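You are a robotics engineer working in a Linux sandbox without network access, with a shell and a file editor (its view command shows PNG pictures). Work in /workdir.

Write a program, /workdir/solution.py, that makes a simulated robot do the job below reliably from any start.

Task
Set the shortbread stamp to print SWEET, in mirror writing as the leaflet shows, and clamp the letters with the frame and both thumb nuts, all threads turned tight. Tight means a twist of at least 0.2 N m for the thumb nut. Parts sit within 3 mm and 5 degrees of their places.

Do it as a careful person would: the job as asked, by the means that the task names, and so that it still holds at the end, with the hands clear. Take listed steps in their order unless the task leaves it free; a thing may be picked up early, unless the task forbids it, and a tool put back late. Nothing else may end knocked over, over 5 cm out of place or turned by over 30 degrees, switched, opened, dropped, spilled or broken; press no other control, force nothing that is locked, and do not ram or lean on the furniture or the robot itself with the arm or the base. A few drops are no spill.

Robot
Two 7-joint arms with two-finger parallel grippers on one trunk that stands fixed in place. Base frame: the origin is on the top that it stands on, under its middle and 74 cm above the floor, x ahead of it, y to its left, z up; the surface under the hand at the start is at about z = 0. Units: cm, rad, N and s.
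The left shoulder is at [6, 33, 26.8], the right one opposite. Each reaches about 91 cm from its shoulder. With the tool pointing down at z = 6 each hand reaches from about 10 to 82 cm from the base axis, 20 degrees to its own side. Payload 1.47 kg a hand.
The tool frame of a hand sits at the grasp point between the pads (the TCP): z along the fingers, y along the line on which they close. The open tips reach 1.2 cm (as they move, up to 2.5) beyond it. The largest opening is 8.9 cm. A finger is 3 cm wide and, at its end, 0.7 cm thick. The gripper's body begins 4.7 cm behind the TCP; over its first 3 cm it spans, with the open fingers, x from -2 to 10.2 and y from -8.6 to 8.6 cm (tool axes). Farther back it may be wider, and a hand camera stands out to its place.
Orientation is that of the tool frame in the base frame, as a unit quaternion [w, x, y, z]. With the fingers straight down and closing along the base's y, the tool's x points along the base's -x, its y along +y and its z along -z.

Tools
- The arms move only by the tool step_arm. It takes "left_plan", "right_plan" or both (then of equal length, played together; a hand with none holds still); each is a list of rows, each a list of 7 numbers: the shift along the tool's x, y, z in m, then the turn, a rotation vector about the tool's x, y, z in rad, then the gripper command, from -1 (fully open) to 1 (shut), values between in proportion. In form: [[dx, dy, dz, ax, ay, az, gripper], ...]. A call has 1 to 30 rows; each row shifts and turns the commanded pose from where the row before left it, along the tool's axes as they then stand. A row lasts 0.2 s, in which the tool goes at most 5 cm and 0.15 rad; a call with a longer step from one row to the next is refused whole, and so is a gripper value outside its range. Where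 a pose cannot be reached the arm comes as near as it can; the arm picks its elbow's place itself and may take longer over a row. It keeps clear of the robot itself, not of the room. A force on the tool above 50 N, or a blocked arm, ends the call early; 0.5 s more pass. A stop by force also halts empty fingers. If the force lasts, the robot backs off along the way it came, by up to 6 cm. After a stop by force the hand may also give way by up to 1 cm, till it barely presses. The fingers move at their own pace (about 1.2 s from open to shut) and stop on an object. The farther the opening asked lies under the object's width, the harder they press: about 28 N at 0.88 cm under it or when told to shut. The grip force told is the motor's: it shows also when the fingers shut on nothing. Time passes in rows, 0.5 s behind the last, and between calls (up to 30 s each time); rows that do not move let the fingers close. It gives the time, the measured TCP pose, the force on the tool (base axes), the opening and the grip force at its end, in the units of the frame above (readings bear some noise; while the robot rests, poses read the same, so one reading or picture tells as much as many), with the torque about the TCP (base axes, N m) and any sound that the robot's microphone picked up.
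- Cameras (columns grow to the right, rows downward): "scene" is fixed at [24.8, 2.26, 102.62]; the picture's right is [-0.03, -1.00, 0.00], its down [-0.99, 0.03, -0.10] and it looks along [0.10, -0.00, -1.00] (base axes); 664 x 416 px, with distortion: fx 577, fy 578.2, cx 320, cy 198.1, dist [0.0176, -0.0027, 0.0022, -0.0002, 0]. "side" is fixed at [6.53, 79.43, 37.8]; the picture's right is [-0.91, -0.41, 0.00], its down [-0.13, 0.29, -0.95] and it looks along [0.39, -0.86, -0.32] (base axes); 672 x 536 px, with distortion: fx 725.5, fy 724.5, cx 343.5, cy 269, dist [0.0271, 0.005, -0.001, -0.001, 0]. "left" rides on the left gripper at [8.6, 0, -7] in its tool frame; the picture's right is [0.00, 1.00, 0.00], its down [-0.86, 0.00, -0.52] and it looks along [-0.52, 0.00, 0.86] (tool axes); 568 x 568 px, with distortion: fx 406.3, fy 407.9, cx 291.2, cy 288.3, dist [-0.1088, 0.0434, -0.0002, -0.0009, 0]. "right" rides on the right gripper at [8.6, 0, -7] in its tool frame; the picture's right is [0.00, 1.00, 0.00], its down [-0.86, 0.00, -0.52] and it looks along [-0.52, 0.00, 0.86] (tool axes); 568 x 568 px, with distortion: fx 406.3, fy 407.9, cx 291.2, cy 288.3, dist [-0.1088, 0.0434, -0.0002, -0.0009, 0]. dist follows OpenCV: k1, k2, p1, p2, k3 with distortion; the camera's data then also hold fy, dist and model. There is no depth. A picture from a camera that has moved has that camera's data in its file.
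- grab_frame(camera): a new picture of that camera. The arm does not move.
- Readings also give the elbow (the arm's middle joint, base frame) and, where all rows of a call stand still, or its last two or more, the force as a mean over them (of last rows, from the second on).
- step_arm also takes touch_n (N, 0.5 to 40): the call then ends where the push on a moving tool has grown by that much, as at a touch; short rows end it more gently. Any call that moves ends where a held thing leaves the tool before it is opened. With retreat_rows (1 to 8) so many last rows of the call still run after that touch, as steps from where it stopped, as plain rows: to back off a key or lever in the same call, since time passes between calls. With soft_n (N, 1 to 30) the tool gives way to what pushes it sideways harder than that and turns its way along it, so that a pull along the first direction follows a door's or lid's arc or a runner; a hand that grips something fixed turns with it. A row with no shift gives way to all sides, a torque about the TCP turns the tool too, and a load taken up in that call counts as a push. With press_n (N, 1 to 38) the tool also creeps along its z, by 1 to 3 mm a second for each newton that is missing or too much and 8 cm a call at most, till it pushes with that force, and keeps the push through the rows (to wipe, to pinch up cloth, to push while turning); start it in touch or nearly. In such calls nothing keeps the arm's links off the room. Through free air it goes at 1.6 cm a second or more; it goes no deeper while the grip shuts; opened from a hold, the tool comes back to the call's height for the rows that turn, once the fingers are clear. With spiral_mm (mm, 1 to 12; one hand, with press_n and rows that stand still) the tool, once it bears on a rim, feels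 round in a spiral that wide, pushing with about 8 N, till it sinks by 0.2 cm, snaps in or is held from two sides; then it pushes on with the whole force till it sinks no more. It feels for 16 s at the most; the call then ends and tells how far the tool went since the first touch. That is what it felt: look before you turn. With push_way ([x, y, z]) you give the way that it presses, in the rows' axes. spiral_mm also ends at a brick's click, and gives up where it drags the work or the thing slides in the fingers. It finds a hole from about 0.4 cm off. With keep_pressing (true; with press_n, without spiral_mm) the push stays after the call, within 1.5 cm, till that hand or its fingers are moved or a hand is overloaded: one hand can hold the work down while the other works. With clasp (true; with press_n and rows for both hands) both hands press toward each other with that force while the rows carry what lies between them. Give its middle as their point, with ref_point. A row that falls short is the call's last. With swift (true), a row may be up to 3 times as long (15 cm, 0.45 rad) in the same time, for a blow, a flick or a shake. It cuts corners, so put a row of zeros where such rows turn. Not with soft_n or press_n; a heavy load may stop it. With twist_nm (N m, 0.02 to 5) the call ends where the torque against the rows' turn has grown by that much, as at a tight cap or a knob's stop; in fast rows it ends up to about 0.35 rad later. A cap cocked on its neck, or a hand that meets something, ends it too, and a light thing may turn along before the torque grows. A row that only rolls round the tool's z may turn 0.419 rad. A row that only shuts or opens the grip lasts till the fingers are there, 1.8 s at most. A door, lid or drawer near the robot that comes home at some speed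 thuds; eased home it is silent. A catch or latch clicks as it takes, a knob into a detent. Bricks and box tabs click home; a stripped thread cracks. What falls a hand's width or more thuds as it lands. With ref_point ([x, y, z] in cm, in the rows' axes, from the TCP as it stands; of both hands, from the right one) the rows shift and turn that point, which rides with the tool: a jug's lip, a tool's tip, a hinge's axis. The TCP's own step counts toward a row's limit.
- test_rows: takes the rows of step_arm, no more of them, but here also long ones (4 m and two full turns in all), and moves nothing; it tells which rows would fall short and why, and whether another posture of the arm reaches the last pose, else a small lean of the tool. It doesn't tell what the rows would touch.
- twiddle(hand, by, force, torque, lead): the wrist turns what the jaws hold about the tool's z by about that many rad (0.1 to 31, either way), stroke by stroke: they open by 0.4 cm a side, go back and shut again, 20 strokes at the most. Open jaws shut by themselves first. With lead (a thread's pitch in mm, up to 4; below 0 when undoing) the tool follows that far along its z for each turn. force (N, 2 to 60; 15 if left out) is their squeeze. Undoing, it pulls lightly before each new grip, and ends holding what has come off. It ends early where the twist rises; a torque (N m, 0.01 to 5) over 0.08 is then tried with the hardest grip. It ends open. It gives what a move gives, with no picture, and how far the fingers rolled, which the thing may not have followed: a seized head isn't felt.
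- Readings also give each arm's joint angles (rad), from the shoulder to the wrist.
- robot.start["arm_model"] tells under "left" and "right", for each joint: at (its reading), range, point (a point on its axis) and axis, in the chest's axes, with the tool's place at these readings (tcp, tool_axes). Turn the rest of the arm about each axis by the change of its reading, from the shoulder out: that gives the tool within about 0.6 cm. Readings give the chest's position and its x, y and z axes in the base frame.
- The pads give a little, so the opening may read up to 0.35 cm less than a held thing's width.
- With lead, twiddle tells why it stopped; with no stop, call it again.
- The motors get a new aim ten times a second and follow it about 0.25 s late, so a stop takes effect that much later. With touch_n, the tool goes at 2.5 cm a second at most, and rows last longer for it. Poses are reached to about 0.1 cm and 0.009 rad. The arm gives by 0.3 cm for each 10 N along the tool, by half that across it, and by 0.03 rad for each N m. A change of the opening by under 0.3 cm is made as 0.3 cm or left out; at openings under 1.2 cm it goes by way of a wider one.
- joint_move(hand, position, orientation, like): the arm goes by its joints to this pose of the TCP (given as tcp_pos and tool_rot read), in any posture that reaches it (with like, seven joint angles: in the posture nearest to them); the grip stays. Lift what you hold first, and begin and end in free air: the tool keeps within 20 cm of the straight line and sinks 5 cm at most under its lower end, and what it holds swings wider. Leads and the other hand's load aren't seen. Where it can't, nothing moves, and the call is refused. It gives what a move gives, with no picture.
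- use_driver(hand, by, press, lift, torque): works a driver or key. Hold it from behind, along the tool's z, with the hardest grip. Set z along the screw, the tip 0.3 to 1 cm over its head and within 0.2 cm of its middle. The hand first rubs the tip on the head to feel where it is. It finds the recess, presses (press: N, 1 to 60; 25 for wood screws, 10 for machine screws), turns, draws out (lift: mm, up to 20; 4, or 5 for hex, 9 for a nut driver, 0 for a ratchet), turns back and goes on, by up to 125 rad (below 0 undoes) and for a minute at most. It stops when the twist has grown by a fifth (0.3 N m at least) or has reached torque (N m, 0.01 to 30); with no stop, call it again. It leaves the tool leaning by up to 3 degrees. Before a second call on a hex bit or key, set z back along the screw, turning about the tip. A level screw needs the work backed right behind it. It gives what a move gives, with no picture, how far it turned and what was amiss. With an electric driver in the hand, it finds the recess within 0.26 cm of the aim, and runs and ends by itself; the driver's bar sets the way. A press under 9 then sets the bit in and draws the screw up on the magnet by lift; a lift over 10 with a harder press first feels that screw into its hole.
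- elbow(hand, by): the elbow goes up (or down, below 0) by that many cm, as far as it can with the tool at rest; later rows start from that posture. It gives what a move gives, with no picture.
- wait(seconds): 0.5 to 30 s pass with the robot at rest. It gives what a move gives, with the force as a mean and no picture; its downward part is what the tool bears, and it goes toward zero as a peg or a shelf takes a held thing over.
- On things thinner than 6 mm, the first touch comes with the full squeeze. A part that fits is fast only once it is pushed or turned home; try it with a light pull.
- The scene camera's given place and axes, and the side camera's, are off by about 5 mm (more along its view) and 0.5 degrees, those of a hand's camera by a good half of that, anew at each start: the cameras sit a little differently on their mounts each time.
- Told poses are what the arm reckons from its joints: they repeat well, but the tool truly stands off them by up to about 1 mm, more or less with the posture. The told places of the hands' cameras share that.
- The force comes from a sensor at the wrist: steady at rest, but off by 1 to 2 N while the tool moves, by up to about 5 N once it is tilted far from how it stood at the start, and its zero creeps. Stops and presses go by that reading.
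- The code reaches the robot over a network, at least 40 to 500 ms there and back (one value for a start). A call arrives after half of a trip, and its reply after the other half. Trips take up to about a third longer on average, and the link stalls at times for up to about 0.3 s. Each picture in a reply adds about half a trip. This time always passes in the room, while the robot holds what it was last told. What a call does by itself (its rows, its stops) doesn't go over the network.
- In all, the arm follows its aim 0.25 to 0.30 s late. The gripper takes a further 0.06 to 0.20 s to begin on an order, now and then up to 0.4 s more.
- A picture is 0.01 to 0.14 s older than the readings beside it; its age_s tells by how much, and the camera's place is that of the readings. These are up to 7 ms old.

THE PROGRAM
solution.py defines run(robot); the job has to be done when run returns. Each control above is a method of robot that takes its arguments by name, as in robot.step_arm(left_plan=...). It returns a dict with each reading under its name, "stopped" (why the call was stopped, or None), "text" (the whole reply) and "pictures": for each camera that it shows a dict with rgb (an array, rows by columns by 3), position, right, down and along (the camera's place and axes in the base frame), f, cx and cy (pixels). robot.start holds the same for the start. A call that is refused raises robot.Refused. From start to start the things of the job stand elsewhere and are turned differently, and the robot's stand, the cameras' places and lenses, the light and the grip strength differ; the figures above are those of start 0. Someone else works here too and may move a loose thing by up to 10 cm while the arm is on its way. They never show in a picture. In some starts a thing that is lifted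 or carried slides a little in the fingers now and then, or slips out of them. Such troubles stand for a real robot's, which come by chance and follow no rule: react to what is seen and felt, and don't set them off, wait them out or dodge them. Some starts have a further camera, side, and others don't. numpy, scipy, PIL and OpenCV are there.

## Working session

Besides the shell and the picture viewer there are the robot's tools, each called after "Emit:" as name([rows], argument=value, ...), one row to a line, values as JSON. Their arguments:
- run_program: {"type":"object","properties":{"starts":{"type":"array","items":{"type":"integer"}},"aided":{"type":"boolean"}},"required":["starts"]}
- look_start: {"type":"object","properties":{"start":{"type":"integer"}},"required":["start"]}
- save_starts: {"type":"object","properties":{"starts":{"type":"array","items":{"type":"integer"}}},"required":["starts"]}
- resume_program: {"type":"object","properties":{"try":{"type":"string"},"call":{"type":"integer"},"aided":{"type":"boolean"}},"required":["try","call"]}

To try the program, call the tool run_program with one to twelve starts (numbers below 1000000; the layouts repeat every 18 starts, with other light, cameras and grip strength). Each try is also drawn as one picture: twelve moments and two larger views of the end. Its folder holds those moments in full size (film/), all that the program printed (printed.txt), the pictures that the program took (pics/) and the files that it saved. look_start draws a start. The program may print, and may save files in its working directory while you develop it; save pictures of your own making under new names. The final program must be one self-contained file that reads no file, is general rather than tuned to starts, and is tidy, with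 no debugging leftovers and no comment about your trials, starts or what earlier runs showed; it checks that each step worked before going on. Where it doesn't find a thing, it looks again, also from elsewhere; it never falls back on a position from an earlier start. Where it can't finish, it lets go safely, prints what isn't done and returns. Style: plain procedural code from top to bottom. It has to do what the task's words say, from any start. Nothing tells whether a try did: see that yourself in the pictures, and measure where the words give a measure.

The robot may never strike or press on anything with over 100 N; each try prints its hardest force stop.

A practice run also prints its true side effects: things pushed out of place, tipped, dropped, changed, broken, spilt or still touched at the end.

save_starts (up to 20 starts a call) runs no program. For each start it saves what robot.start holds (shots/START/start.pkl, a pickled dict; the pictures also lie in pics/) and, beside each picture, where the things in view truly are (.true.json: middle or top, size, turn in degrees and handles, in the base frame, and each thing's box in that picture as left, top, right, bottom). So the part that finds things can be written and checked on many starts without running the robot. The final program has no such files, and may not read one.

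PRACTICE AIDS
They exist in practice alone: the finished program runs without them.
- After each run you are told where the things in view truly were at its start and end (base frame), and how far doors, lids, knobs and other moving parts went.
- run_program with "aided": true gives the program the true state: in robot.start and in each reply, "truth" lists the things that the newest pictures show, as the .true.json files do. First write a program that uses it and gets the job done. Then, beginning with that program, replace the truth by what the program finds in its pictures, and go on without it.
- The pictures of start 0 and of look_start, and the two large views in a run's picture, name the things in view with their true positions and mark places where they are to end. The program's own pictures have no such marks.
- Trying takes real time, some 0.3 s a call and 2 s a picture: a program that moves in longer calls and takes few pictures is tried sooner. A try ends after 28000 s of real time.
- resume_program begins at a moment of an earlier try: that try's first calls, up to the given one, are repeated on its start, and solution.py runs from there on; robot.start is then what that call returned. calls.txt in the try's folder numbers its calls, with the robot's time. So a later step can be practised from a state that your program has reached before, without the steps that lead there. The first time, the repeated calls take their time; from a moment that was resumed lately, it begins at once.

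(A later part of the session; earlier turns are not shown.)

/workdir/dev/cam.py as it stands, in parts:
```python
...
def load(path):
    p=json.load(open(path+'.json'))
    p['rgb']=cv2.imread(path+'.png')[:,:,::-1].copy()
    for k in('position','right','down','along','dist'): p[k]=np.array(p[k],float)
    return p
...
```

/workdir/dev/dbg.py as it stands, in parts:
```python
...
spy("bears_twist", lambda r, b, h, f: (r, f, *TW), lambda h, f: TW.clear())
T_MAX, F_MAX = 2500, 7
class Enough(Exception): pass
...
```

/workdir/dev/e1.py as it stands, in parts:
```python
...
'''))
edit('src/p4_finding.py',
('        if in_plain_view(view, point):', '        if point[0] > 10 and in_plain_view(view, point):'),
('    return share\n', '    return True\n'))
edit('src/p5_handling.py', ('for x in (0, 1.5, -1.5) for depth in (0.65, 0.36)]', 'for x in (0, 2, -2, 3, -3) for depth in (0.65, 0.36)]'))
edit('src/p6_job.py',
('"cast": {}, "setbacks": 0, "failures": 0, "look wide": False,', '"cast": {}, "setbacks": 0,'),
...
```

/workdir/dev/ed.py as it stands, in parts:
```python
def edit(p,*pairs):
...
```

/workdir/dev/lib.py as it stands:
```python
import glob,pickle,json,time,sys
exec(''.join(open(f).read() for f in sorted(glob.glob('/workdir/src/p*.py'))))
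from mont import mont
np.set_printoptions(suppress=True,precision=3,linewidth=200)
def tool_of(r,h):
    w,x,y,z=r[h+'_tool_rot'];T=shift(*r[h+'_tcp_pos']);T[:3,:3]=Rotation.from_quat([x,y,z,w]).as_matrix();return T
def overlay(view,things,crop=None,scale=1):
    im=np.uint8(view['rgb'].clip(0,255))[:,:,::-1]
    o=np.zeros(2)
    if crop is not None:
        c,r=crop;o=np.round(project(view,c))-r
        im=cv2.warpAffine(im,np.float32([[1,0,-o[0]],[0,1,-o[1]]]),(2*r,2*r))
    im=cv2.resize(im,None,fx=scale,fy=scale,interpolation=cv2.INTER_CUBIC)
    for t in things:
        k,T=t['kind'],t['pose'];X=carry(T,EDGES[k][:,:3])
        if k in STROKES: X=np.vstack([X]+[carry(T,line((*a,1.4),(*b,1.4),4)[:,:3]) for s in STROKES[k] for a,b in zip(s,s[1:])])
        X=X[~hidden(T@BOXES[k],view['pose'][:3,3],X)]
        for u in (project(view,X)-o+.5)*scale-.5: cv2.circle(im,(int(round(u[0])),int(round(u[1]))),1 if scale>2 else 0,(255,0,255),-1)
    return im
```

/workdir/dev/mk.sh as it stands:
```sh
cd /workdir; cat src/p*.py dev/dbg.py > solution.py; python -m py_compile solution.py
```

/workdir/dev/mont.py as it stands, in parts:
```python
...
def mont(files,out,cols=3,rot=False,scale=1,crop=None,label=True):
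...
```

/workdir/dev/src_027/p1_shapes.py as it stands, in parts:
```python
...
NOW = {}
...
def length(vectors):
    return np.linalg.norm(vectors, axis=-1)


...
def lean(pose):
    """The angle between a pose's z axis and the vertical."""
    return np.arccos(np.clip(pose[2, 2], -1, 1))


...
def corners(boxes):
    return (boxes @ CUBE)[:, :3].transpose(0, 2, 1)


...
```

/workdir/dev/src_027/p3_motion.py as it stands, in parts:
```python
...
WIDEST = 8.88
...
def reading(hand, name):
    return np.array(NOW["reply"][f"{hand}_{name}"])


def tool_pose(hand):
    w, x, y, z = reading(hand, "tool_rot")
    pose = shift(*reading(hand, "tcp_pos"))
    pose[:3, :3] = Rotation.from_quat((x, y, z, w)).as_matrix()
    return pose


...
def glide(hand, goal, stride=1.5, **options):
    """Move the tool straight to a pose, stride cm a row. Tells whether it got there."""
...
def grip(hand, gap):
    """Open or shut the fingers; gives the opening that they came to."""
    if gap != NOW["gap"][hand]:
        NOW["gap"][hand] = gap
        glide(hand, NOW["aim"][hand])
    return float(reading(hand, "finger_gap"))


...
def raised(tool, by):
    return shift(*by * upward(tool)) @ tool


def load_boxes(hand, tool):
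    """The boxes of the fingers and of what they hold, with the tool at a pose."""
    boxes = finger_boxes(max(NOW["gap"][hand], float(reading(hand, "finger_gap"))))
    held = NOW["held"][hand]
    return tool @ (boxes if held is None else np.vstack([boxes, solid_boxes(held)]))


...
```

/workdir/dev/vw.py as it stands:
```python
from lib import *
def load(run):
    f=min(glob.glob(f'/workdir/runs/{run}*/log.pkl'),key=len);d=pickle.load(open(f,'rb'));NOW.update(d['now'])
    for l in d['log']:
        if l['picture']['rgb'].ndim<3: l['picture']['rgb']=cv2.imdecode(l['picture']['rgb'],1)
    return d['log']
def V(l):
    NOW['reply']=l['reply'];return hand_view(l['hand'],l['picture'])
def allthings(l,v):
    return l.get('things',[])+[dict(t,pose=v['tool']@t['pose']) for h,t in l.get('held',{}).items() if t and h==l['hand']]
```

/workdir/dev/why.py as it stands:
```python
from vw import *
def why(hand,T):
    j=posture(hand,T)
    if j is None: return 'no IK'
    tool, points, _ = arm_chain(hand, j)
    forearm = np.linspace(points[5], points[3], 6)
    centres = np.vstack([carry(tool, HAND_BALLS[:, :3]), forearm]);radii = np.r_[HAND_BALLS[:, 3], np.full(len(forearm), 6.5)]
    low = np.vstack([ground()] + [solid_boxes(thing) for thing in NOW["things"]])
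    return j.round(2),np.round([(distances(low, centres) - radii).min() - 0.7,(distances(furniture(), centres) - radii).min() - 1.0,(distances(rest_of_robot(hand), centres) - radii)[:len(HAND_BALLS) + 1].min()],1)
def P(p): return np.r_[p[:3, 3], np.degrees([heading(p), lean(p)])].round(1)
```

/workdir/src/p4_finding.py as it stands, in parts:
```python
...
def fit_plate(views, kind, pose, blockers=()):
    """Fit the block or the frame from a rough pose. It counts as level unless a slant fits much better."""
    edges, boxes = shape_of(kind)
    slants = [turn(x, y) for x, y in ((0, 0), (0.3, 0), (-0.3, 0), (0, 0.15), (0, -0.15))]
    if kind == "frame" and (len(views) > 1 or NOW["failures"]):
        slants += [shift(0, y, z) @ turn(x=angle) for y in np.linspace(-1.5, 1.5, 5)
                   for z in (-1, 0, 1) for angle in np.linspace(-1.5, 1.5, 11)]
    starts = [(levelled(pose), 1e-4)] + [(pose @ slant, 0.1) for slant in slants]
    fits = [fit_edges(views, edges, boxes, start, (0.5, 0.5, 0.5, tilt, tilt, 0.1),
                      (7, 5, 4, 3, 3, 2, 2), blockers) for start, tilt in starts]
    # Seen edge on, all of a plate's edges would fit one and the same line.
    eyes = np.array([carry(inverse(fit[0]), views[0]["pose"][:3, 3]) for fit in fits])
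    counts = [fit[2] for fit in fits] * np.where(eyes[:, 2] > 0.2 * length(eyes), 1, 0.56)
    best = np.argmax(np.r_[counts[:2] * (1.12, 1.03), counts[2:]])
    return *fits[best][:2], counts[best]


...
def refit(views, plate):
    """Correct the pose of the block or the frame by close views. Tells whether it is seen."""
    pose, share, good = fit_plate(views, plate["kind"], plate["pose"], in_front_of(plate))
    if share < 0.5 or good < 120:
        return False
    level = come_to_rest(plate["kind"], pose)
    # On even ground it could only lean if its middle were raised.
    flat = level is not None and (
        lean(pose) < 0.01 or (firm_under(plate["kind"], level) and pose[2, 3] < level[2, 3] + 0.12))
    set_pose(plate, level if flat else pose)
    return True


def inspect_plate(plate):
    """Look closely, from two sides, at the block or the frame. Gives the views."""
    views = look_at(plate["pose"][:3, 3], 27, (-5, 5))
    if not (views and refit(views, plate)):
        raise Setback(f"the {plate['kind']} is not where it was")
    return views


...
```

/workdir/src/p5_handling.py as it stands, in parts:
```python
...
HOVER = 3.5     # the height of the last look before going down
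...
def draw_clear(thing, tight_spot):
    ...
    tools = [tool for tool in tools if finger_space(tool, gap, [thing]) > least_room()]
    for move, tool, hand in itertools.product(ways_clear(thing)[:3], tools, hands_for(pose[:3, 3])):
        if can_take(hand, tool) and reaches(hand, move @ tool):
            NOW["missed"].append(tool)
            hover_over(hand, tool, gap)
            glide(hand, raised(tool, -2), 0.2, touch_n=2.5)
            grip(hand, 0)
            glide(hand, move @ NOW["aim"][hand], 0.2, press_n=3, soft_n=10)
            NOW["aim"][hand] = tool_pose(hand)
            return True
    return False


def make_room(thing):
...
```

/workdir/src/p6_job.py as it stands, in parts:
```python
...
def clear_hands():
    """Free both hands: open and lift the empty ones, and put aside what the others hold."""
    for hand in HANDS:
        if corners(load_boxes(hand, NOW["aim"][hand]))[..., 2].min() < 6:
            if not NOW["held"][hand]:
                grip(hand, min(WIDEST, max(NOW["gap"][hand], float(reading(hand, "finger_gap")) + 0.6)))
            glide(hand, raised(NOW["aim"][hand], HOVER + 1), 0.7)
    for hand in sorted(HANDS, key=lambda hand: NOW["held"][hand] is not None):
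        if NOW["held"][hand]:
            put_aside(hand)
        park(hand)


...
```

View /workdir/runs/028_start816/film.png

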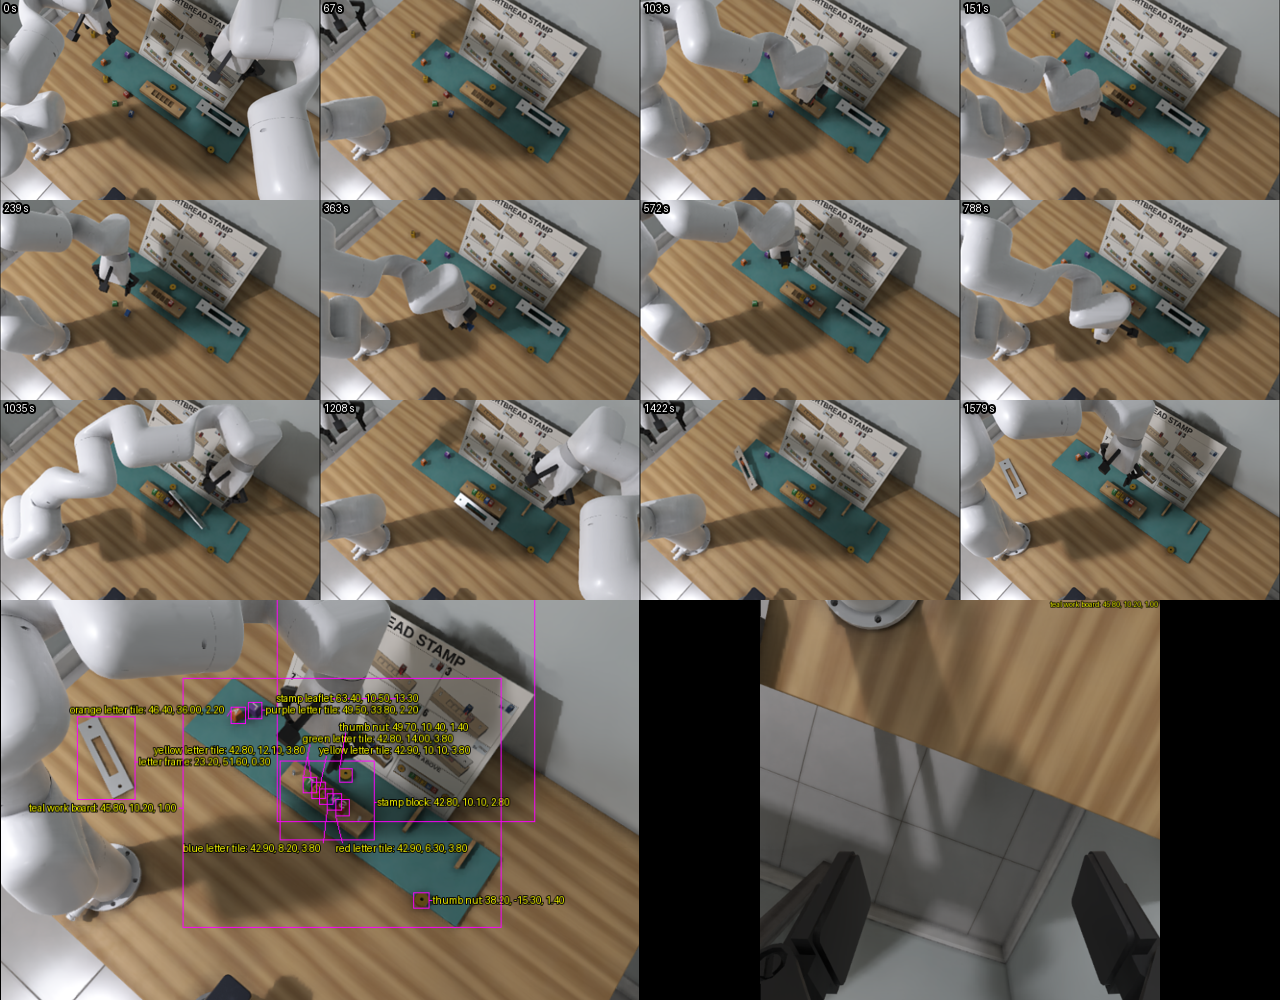

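```bash
cd /workdir/dev && (python t52.py 028_start816 150; python t53.py 028_start816 153) > b1.txt & cd /workdir/dev && (python t52.py 759 123; python t52.py 763 83) > b2.txt; wait; cat b1.txt b2.txt; grep -n "" /workdir/runs/028_start816/calls.txt | awk -F: '{print}' | grep -E " 12(7|8|9)[0-9]\.| 14(8|9)[0-9]\." | cut -c1-220; grep -c thud /workdir/runs/02[5678]*/trace.txt | grep -v ":0"; grep -h -B3 "\['survey'\].*thud" /workdir/runs/0*/trace.txt | cut -c1-150
```

```text
      [ 42.8  10.    2.5 -90.    0. ] -> [ 42.5  10.1   3.1 -89.2   0.4] 0.7 0.7 colour 0.0 [41.123 15.391 39.394]
      [ 32.2 -61.    2.5 -62.7   0. ] -> [ 31.3 -61.4   3.5 -64.5  55. ] 0.47 0.47 colour 0.99 [ 40.964 -53.907  40.24 ]
      [ 39.    9.5   2.5 -79.1   0. ] -> [ 37.8   9.3   1.5 -89.3  95.1] 1.0 0.56 colour 0.99 [41.123 15.391 39.394]
      [ 42.5  10.5   1.  -90.    0. ] -> [ 43.2  10.2   1.8 -88.1  10.8] 0.65 0.65 colour 0.06 [41.123 15.391 39.394]
      [ 43.5  10.5   1.  -87.2   0. ] -> [ 43.2  10.2   1.8 -88.1  10.8] 0.64 0.64 colour 0.06 [41.123 15.391 39.394]
      [ 39.    9.    1.  -81.8   0. ] -> [ 37.7   8.5  -0.  -89.2  84.8] 1.0 0.56 colour 0.99 [41.123 15.391 39.394]
      [ 42.8  10.    4.5 -90.    0. ] -> [ 42.5  10.1   3.2 -89.3   0.7] 0.69 0.69 colour 0.0 [41.123 15.391 39.394]
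      [ 30.8 -57.8   4.5 -57.2   0. ] -> [ 31.9 -56.8   4.9 -60.9  50.1] 0.46 0.46 colour 0.84 [ 40.964 -53.907  40.24 ]
      [ 32.5 -60.    4.5 -62.7   0. ] -> [ 30.9 -60.9   3.2 -63.4  55.7] 0.47 0.47 colour 0.99 [ 40.964 -53.907  40.24 ]
028_start816 146 150 ([23.2, 51.6, 0.3], -111.0, 0) [ 37.5   9.3   1.5 -89.3  95.1] 18
028_start816 153 frame True [ 37.8   9.3   1.5 -89.3  95.2] [ 38.8   9.6   2.6 -89.5  55.1] 0.5 293.0 ([23.2, 51.6, 0.3], -111.0, 0)
      [ 40.    3.2   2.5 -90.    0. ] -> [ 40.3   3.2   3.3 -88.7   2.7] 0.8 0.8 colour 0.0 [40.966  6.414 40.165]
      [ 36.8   9.8   2.5 -95.4   0. ] -> [ 35.5  10.1   2.1 -88.9  26.8] 0.6 0.6 colour 0.46 [40.966  6.414 40.165]
      [ 39.    8.    2.5 -79.1   0. ] -> [ 38.9   8.    2.6 -77.7   9.5] 0.46 0.46 colour 0.3 [40.966  6.414 40.165]
      [ 40.5   3.8   1.  -87.2   0. ] -> [ 40.3   3.2   3.2 -88.7   2.4] 0.8 0.8 colour 0.0 [40.966  6.414 40.165]
      [ 35.8  10.    1.  -81.8   0. ] -> [ 36.5  10.3   1.9 -83.7  50.6] 0.49 0.49 colour 0.55 [40.966  6.414 40.165]
      [ 36.8   9.5   1.  -95.4   0. ] -> [ 36.2  10.1   0.9 -89.4  54.4] 0.61 0.61 colour 0.62 [40.966  6.414 40.165]
      [ 40.2   3.    4.5 -90.    0. ] -> [ 40.3   3.2   3.9 -88.8   8.8] 0.77 0.77 colour 0.02 [40.966  6.414 40.165]
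      [ 39.2   7.5   4.5 -79.1   0. ] -> [ 39.    7.5   5.1 -78.7  71.6] 0.48 0.48 colour 0.29 [40.966  6.414 40.165]
      [ 37.2  11.2   4.5 -70.9   0. ] -> [ 36.5  10.9   4.3 -69.5  72.5] 0.42 0.42 colour 0.23 [40.966  6.414 40.165]
759 119 123 ([36.1, 10.0, 1.9], -89.0, 128) [ 36.   10.1   0.8 -89.4  54.4] 18
      [ 40.5  10.5   2.5 -90.    0. ] -> [ 40.1  10.8   3.5 -90.6   1.4] 0.68 0.68 colour 0.0 [40.968 21.024 40.114]
      [ 36.    0.8   2.5 -84.5   0. ] -> [ 37.3   1.2   2.6 -86.1  65.4] 0.81 0.81 colour 0.63 [40.808 -2.334 40.342]
      [ 36.8   1.2   2.5 -79.1   0. ] -> [ 36.9   1.2   3.5 -81.8  58.3] 0.48 0.48 colour 0.6 [40.808 -2.334 40.342]
763 79 83 ([36.7, 1.2, 2.0], -86.0, 56) [ 37.5   1.2   2.5 -86.1  65.4] 6
595:595 1270.6 s joint_move
596:596 1271.8 s step_arm
597:597 1277.2 s step_arm
598:598 1282.4 s step_arm
599:599 1284.3 s step_arm
600:600 1286.3 s step_arm
601:601 1287.5 s step_arm
602:602 1294.1 s joint_move
603:603 1296.0 s step_arm
677:677 1480.2 s step_arm
678:678 1481.3 s wait
679:679 1481.3 s grab_frame
680:680 1482.7 s step_arm
681:681 1485.7 s step_arm
682:682 1487.1 s step_arm
683:683 1489.0 s step_arm
684:684 1489.9 s step_arm
685:685 1495.3 s joint_move
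686:686 1497.3 s step_arm
/workdir/runs/028_start814/trace.txt:1
/workdir/runs/028_start816/trace.txt:3
/workdir/runs/028_start823/trace.txt:1
1277.2    > ['draw_clear'] step_arm  pressed
1282.4 draw_clear True frame [ 37.49   9.35   1.23 -91.12  18.48] [array([32.99,  9.4 ,  2.48]), array([ 26.  , -52.04,  28.  ])]
1282.4 SETBACK relay the fingers cannot get at the frame
1294.1    > ['survey'] step_arm heard: thud
--
1481.3 track #145 True 1 [-0.01 -0.02 -0.04  0.   -0.   -0.03]
1481.3 sight #145 [-0.01 -0.02 -0.04  0.   -0.   -0.03]
1489.0 SETBACK relay/take the frame slipped out of the fingers
1495.3    > ['survey'] step_arm heard: thud
```

```bash
cd /workdir/dev && python - <<'E'
from why import *
L=load('028_start816')
for i in range(133,150):
    print(i,L[i]['reply']['clock'],L[i]['tag'],[(x['centre'],x['yaw'],x['tilt']) for x in L[i]['truth'] if x['name'].startswith(('orange','letter frame'))])
mont([L[i]['picture']['rgb'][:,:,::-1].copy() for i in (143,144,145,146)],'m1.png',4,scale=.7)
E
grep -B4 -A2 thud /workdir/runs/028_start814/trace.txt /workdir/runs/028_start823/trace.txt -h | cut -c1-170
```

```text
133 1364.3 find/inspect_plate [([28.7, 49.8, 0.3], 48.0, 0), ([40.9, 39.2, 2.2], -89.0, 0)]
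134 1366.8 find/inspect_plate [([28.7, 49.8, 0.3], 48.0, 0), ([40.9, 39.2, 2.2], -89.0, 0)]
135 1380.6 take/sight [([28.7, 49.8, 0.3], 48.0, 0), ([40.9, 39.2, 2.2], -89.0, 0)]
136 1406.9 survey [([39.1, 36.7, 2.8], 64.0, 49), ([41.1, 39.1, 2.2], -96.0, 0)]
137 1415.9 survey [([39.1, 36.7, 2.8], 64.0, 49), ([41.1, 39.1, 2.2], -96.0, 0)]
138 1418.6 survey [([39.1, 36.7, 2.8], 64.0, 49)]
139 1426.0 survey [([39.1, 36.7, 2.8], 64.0, 49), ([41.1, 39.1, 2.2], -96.0, 0)]
140 1435.4 survey [([39.1, 36.7, 2.8], 64.0, 49), ([41.1, 39.1, 2.2], -96.0, 0)]
141 1454.5 lay_block/inspect_plate [([39.1, 36.7, 2.8], 64.0, 49), ([41.1, 39.1, 2.2], -96.0, 0)]
142 1457.7 lay_block/inspect_plate [([39.1, 36.7, 2.8], 64.0, 49), ([41.1, 39.1, 2.2], -96.0, 0)]
143 1461.4 find/inspect_plate [([39.1, 36.7, 2.8], 64.0, 49), ([41.1, 39.1, 2.2], -96.0, 0)]
144 1464.0 find/inspect_plate [([39.1, 36.7, 2.8], 64.0, 49), ([41.1, 39.1, 2.2], -96.0, 0)]
145 1481.3 relay/take/sight [([39.1, 36.7, 2.8], 64.0, 49), ([41.1, 39.1, 2.2], -96.0, 0)]
146 1505.7 survey [([23.2, 51.6, 0.3], -111.0, 0), ([46.4, 36.0, 2.2], -101.0, 0)]
147 1514.4 survey [([23.2, 51.6, 0.3], -111.0, 0), ([46.4, 36.0, 2.2], -101.0, 0)]
148 1520.4 survey [([23.2, 51.6, 0.3], -111.0, 0), ([46.4, 36.0, 2.2], -101.0, 0)]
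149 1523.1 survey [([23.2, 51.6, 0.3], -111.0, 0), ([46.4, 36.0, 2.2], -101.0, 0)]
660.9 check_letters #60 3 3
679.6 find #64 E [ 30.8 30.3 0.8 146.8 90. ] 0.04 True 
692.8 sight #65 [-0.    0.    0.03 -0.15  0.    0.  ]
700.4 take left E gap 1.8 27.1 [-1.25  0.    2.48] q7 -0.311
706.2    > ['put_down'] step_arm heard: thud
708.7 SETBACK relay/put_down dev drop E
749.6 survey #70 block [ 42.5 19.4 3.3 -90.6 0. ] 0.00; frame [ 49.5 -2.2 2.5 -90.5 0. ] 0.00; E [32.2 29.2 0.8 22.7 90. ] 0.04; T [ 48.1 34. 2.2 -23.3 0. ] 0.07; L [49.6
--
742.6 find #70 E [ 44.5 18. 3.8 -90. 4. ] 0.11 False [ 0.02  0.01 -0.  ]
763.8 find #72 T [49.5 54.2 1.4 57.9 0. ] 0.13 True 
777.8 sight #73 [ 0.02 -0.04 -0.    0.   -0.    1.47]
785.2 take left T gap 1.82 25.1 [-0.8   0.    2.38] q7 -2.546
791.1    > ['line_up'] step_arm heard: thud
793.5 SETBACK insert/line_up dev drop T
836.7 survey #78 block [ 44.5 16.1 3.3 -90.1 0. ] 0.00; frame [ 49.7 -7.3 2.4 -90. 0. ] 0.00; T [ 41.3 37.7 1.8 -161.7 100.3] 0.04; L [49.6 37.7 2.2 -2. 0. ] 0.05; A [ 41
```

View /workdir/dev/m1.png

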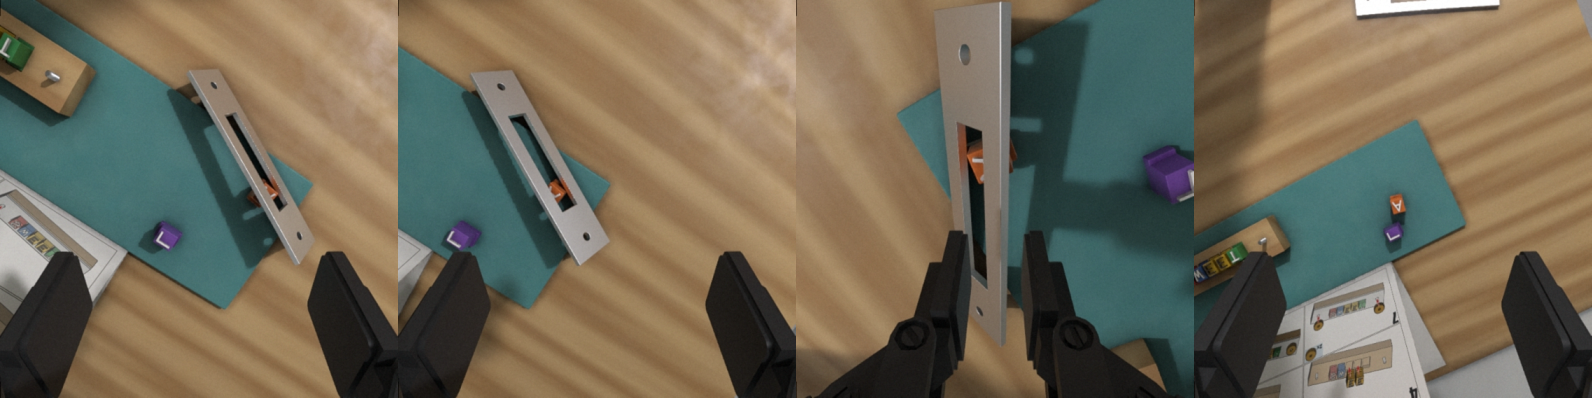

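```bash
cd /workdir/dev && python - <<'E'
from ed import edit
edit('src/p4_finding.py',
('''0.2 * length(eyes), 1, 0.56)''','''0.2 * length(eyes), 1, 0.45)'''),
('''    if share < 0.5 or good < 120:
        return False
    level =''','''    if share < (0.7 if lean(pose) > 0.5 else 0.5) or good < 120:
        return False
    level ='''),
('''    if not (views and refit(views, plate)):
''','''    if not (views and refit(views, plate)):
        NOW["look wide"] = NOW["failures"] > 0
'''))
edit('src/p5_handling.py',
('''            NOW["aim"][hand] = tool_pose(hand)
            return True
''','''            NOW["aim"][hand] = tool_pose(hand)
            grip(hand, gap)
            glide(hand, raised(NOW["aim"][hand], HOVER), 0.7)
            return True
'''))
edit('src/p6_job.py',
('''        if corners(load_boxes(hand, NOW["aim"][hand]))[..., 2].min() < 6:
            if not NOW["held"][hand]:
                grip(hand, min(WIDEST, max(NOW["gap"][hand], float(reading(hand, "finger_gap")) + 0.6)))
''','''        if not NOW["held"][hand]:
            grip(hand, min(WIDEST, max(NOW["gap"][hand], float(reading(hand, "finger_gap")) + 0.8)))
        if corners(load_boxes(hand, NOW["aim"][hand]))[..., 2].min() < 6:
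'''))
E
python t52.py 028_start816 | tail -4; for s in 812 814 820 821; do echo == $s; W=150 sh tr.sh 028_start$s | grep -B2 -A1 "cannot get at" | grep -v inspect_plate; done; grep -h "^[0-9.]* real" /workdir/runs/028*/trace.txt
```

```text
028_start816 117 121 ([37.6, 9.3, 1.0], -91.0, 162) [ 37.5   9.4   1.  -91.1  18.3] 6
028_start816 126 130 ([28.7, 49.8, 0.3], 48.0, 0) [  28.7   49.8    0.6 -132.8    3.6] 6
028_start816 136 140 ([39.1, 36.7, 2.8], 64.0, 49) [  38.9   36.8    1.9 -116.1   50.3] 6
028_start816 146 150 ([23.2, 51.6, 0.3], -111.0, 0) None 18
== 812
797.9 > ['draw_clear'] step_arm pressed
803.2 draw_clear True block [42.22 9.98 3.2 -89.88 0.] [array([47.74, 2.14, 5.67]), array([25.98, -52.01, 28.03])]
803.2 SETBACK lay_block/relay the fingers cannot get at the frame
854.6 survey #75 block [44.8 9.8 3.3 -76.7 4.6] 0.00; frame [39.2 2.6 1.9 -90.5 5.6] 0.00; A [40.6 38.9 2.2 -89.2 0.] 0.09; L [49.2 33.5 2.2 0.3 0.] 0
== 814
1200.5 > ['draw_clear'] step_arm pressed
1205.8 draw_clear True block [42.56 19.41 3.2 -90.67 0.] [array([36.95, 11.66, 5.7]), array([25.96, -52. , 28.])]
1205.8 SETBACK lay_block/relay the fingers cannot get at the frame
1255.0 survey #115 block [40.3 19.1 3.2 -107.8 0.] 0.00; frame [44.4 12.5 1.3 -100.1 1.4] 0.00; L [49.6 42.9 2.2 1.3 0.] 0.08; A [41.1 48.5 2.2 -90.4 
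--
1751.1 > ['draw_clear'] step_arm pressed
1756.4 draw_clear True nut [32.74 0.71 1.3 -70.38 89.88] [array([35.05, -3.2 , 4.31]), array([26.01, -52. , 27.91])]
1756.4 SETBACK relay the fingers cannot get at the nut
1805.9 survey #153 block [29.3 11.6 2.2 89.7 3.] 0.00; L [49.6 42.9 2.2 -0.4 0.] 0.05; A [41.1 48.4 2.2 -91.6 0.] 0.14; nut [33.2 -1.2 0.5 -19.3 0.] 0
== 820
== 821
1515.9 draw_clear False nut [41.03 -4.18 1.89 -89.31 30.77] [array([25.99, 51.98, 28.]), array([47.93, -1.18, 10.56])]
1515.9 draw_clear False block [39.99 5.89 3.17 -90.26 0.] [array([25.99, 51.98, 28.]), array([47.93, -1.18, 10.56])]
1515.9 SETBACK relay the fingers cannot get at the nut
1580.8 survey #147 block [39.7 5.8 3.1 -90.4 0.] 0.00; L [49. 33.3 2.2 -1.4 0.] 0.04; A [40.5 38.8 2.2 -89. 0.] 0.08; nut [38.4 -25. 0.5 -6.4 0.] 0.04
--
1635.7 > ['draw_clear'] step_arm pressed
1640.9 draw_clear True nut [41.03 -4.36 1.88 -86.8 40.85] [array([26.03, 51.89, 27.96]), array([41.06, -9. , 4.35])]
1640.9 SETBACK relay the fingers cannot get at the nut
1686.2 survey #156 block [39.7 5.9 3.1 -90.3 0.] 0.00; L [49.1 33.3 2.2 -0.7 0.] 0.04; A [40.5 38.8 2.2 -89. 0.] 0.09; nut [40.7 -6.1 1.4 0 0.] 0.03; 
1774.6 real 2531 cpu 262
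1857.6 real 2502 cpu 267
2315.2 real 2950 cpu 348
1887.3 real 2527 cpu 263
1578.5 real 1902 cpu 328
1663.7 real 2316 cpu 201
1825.1 real 2468 cpu 221
1985.0 real 2699 cpu 295
2558.3 real 3144 cpu 349
2242.9 real 2965 cpu 344
1337.7 real 1998 cpu 159
2073.2 real 2749 cpu 303
```

```bash
cd /workdir && sed -i 's/^T_MAX, F_MAX = 2500, 7/T_MAX, F_MAX = 3300, 9/' dev/dbg.py && sh dev/mk.sh && rm -rf dev/src_029 && cp -r src dev/src_029
```

```text
(no output)
```

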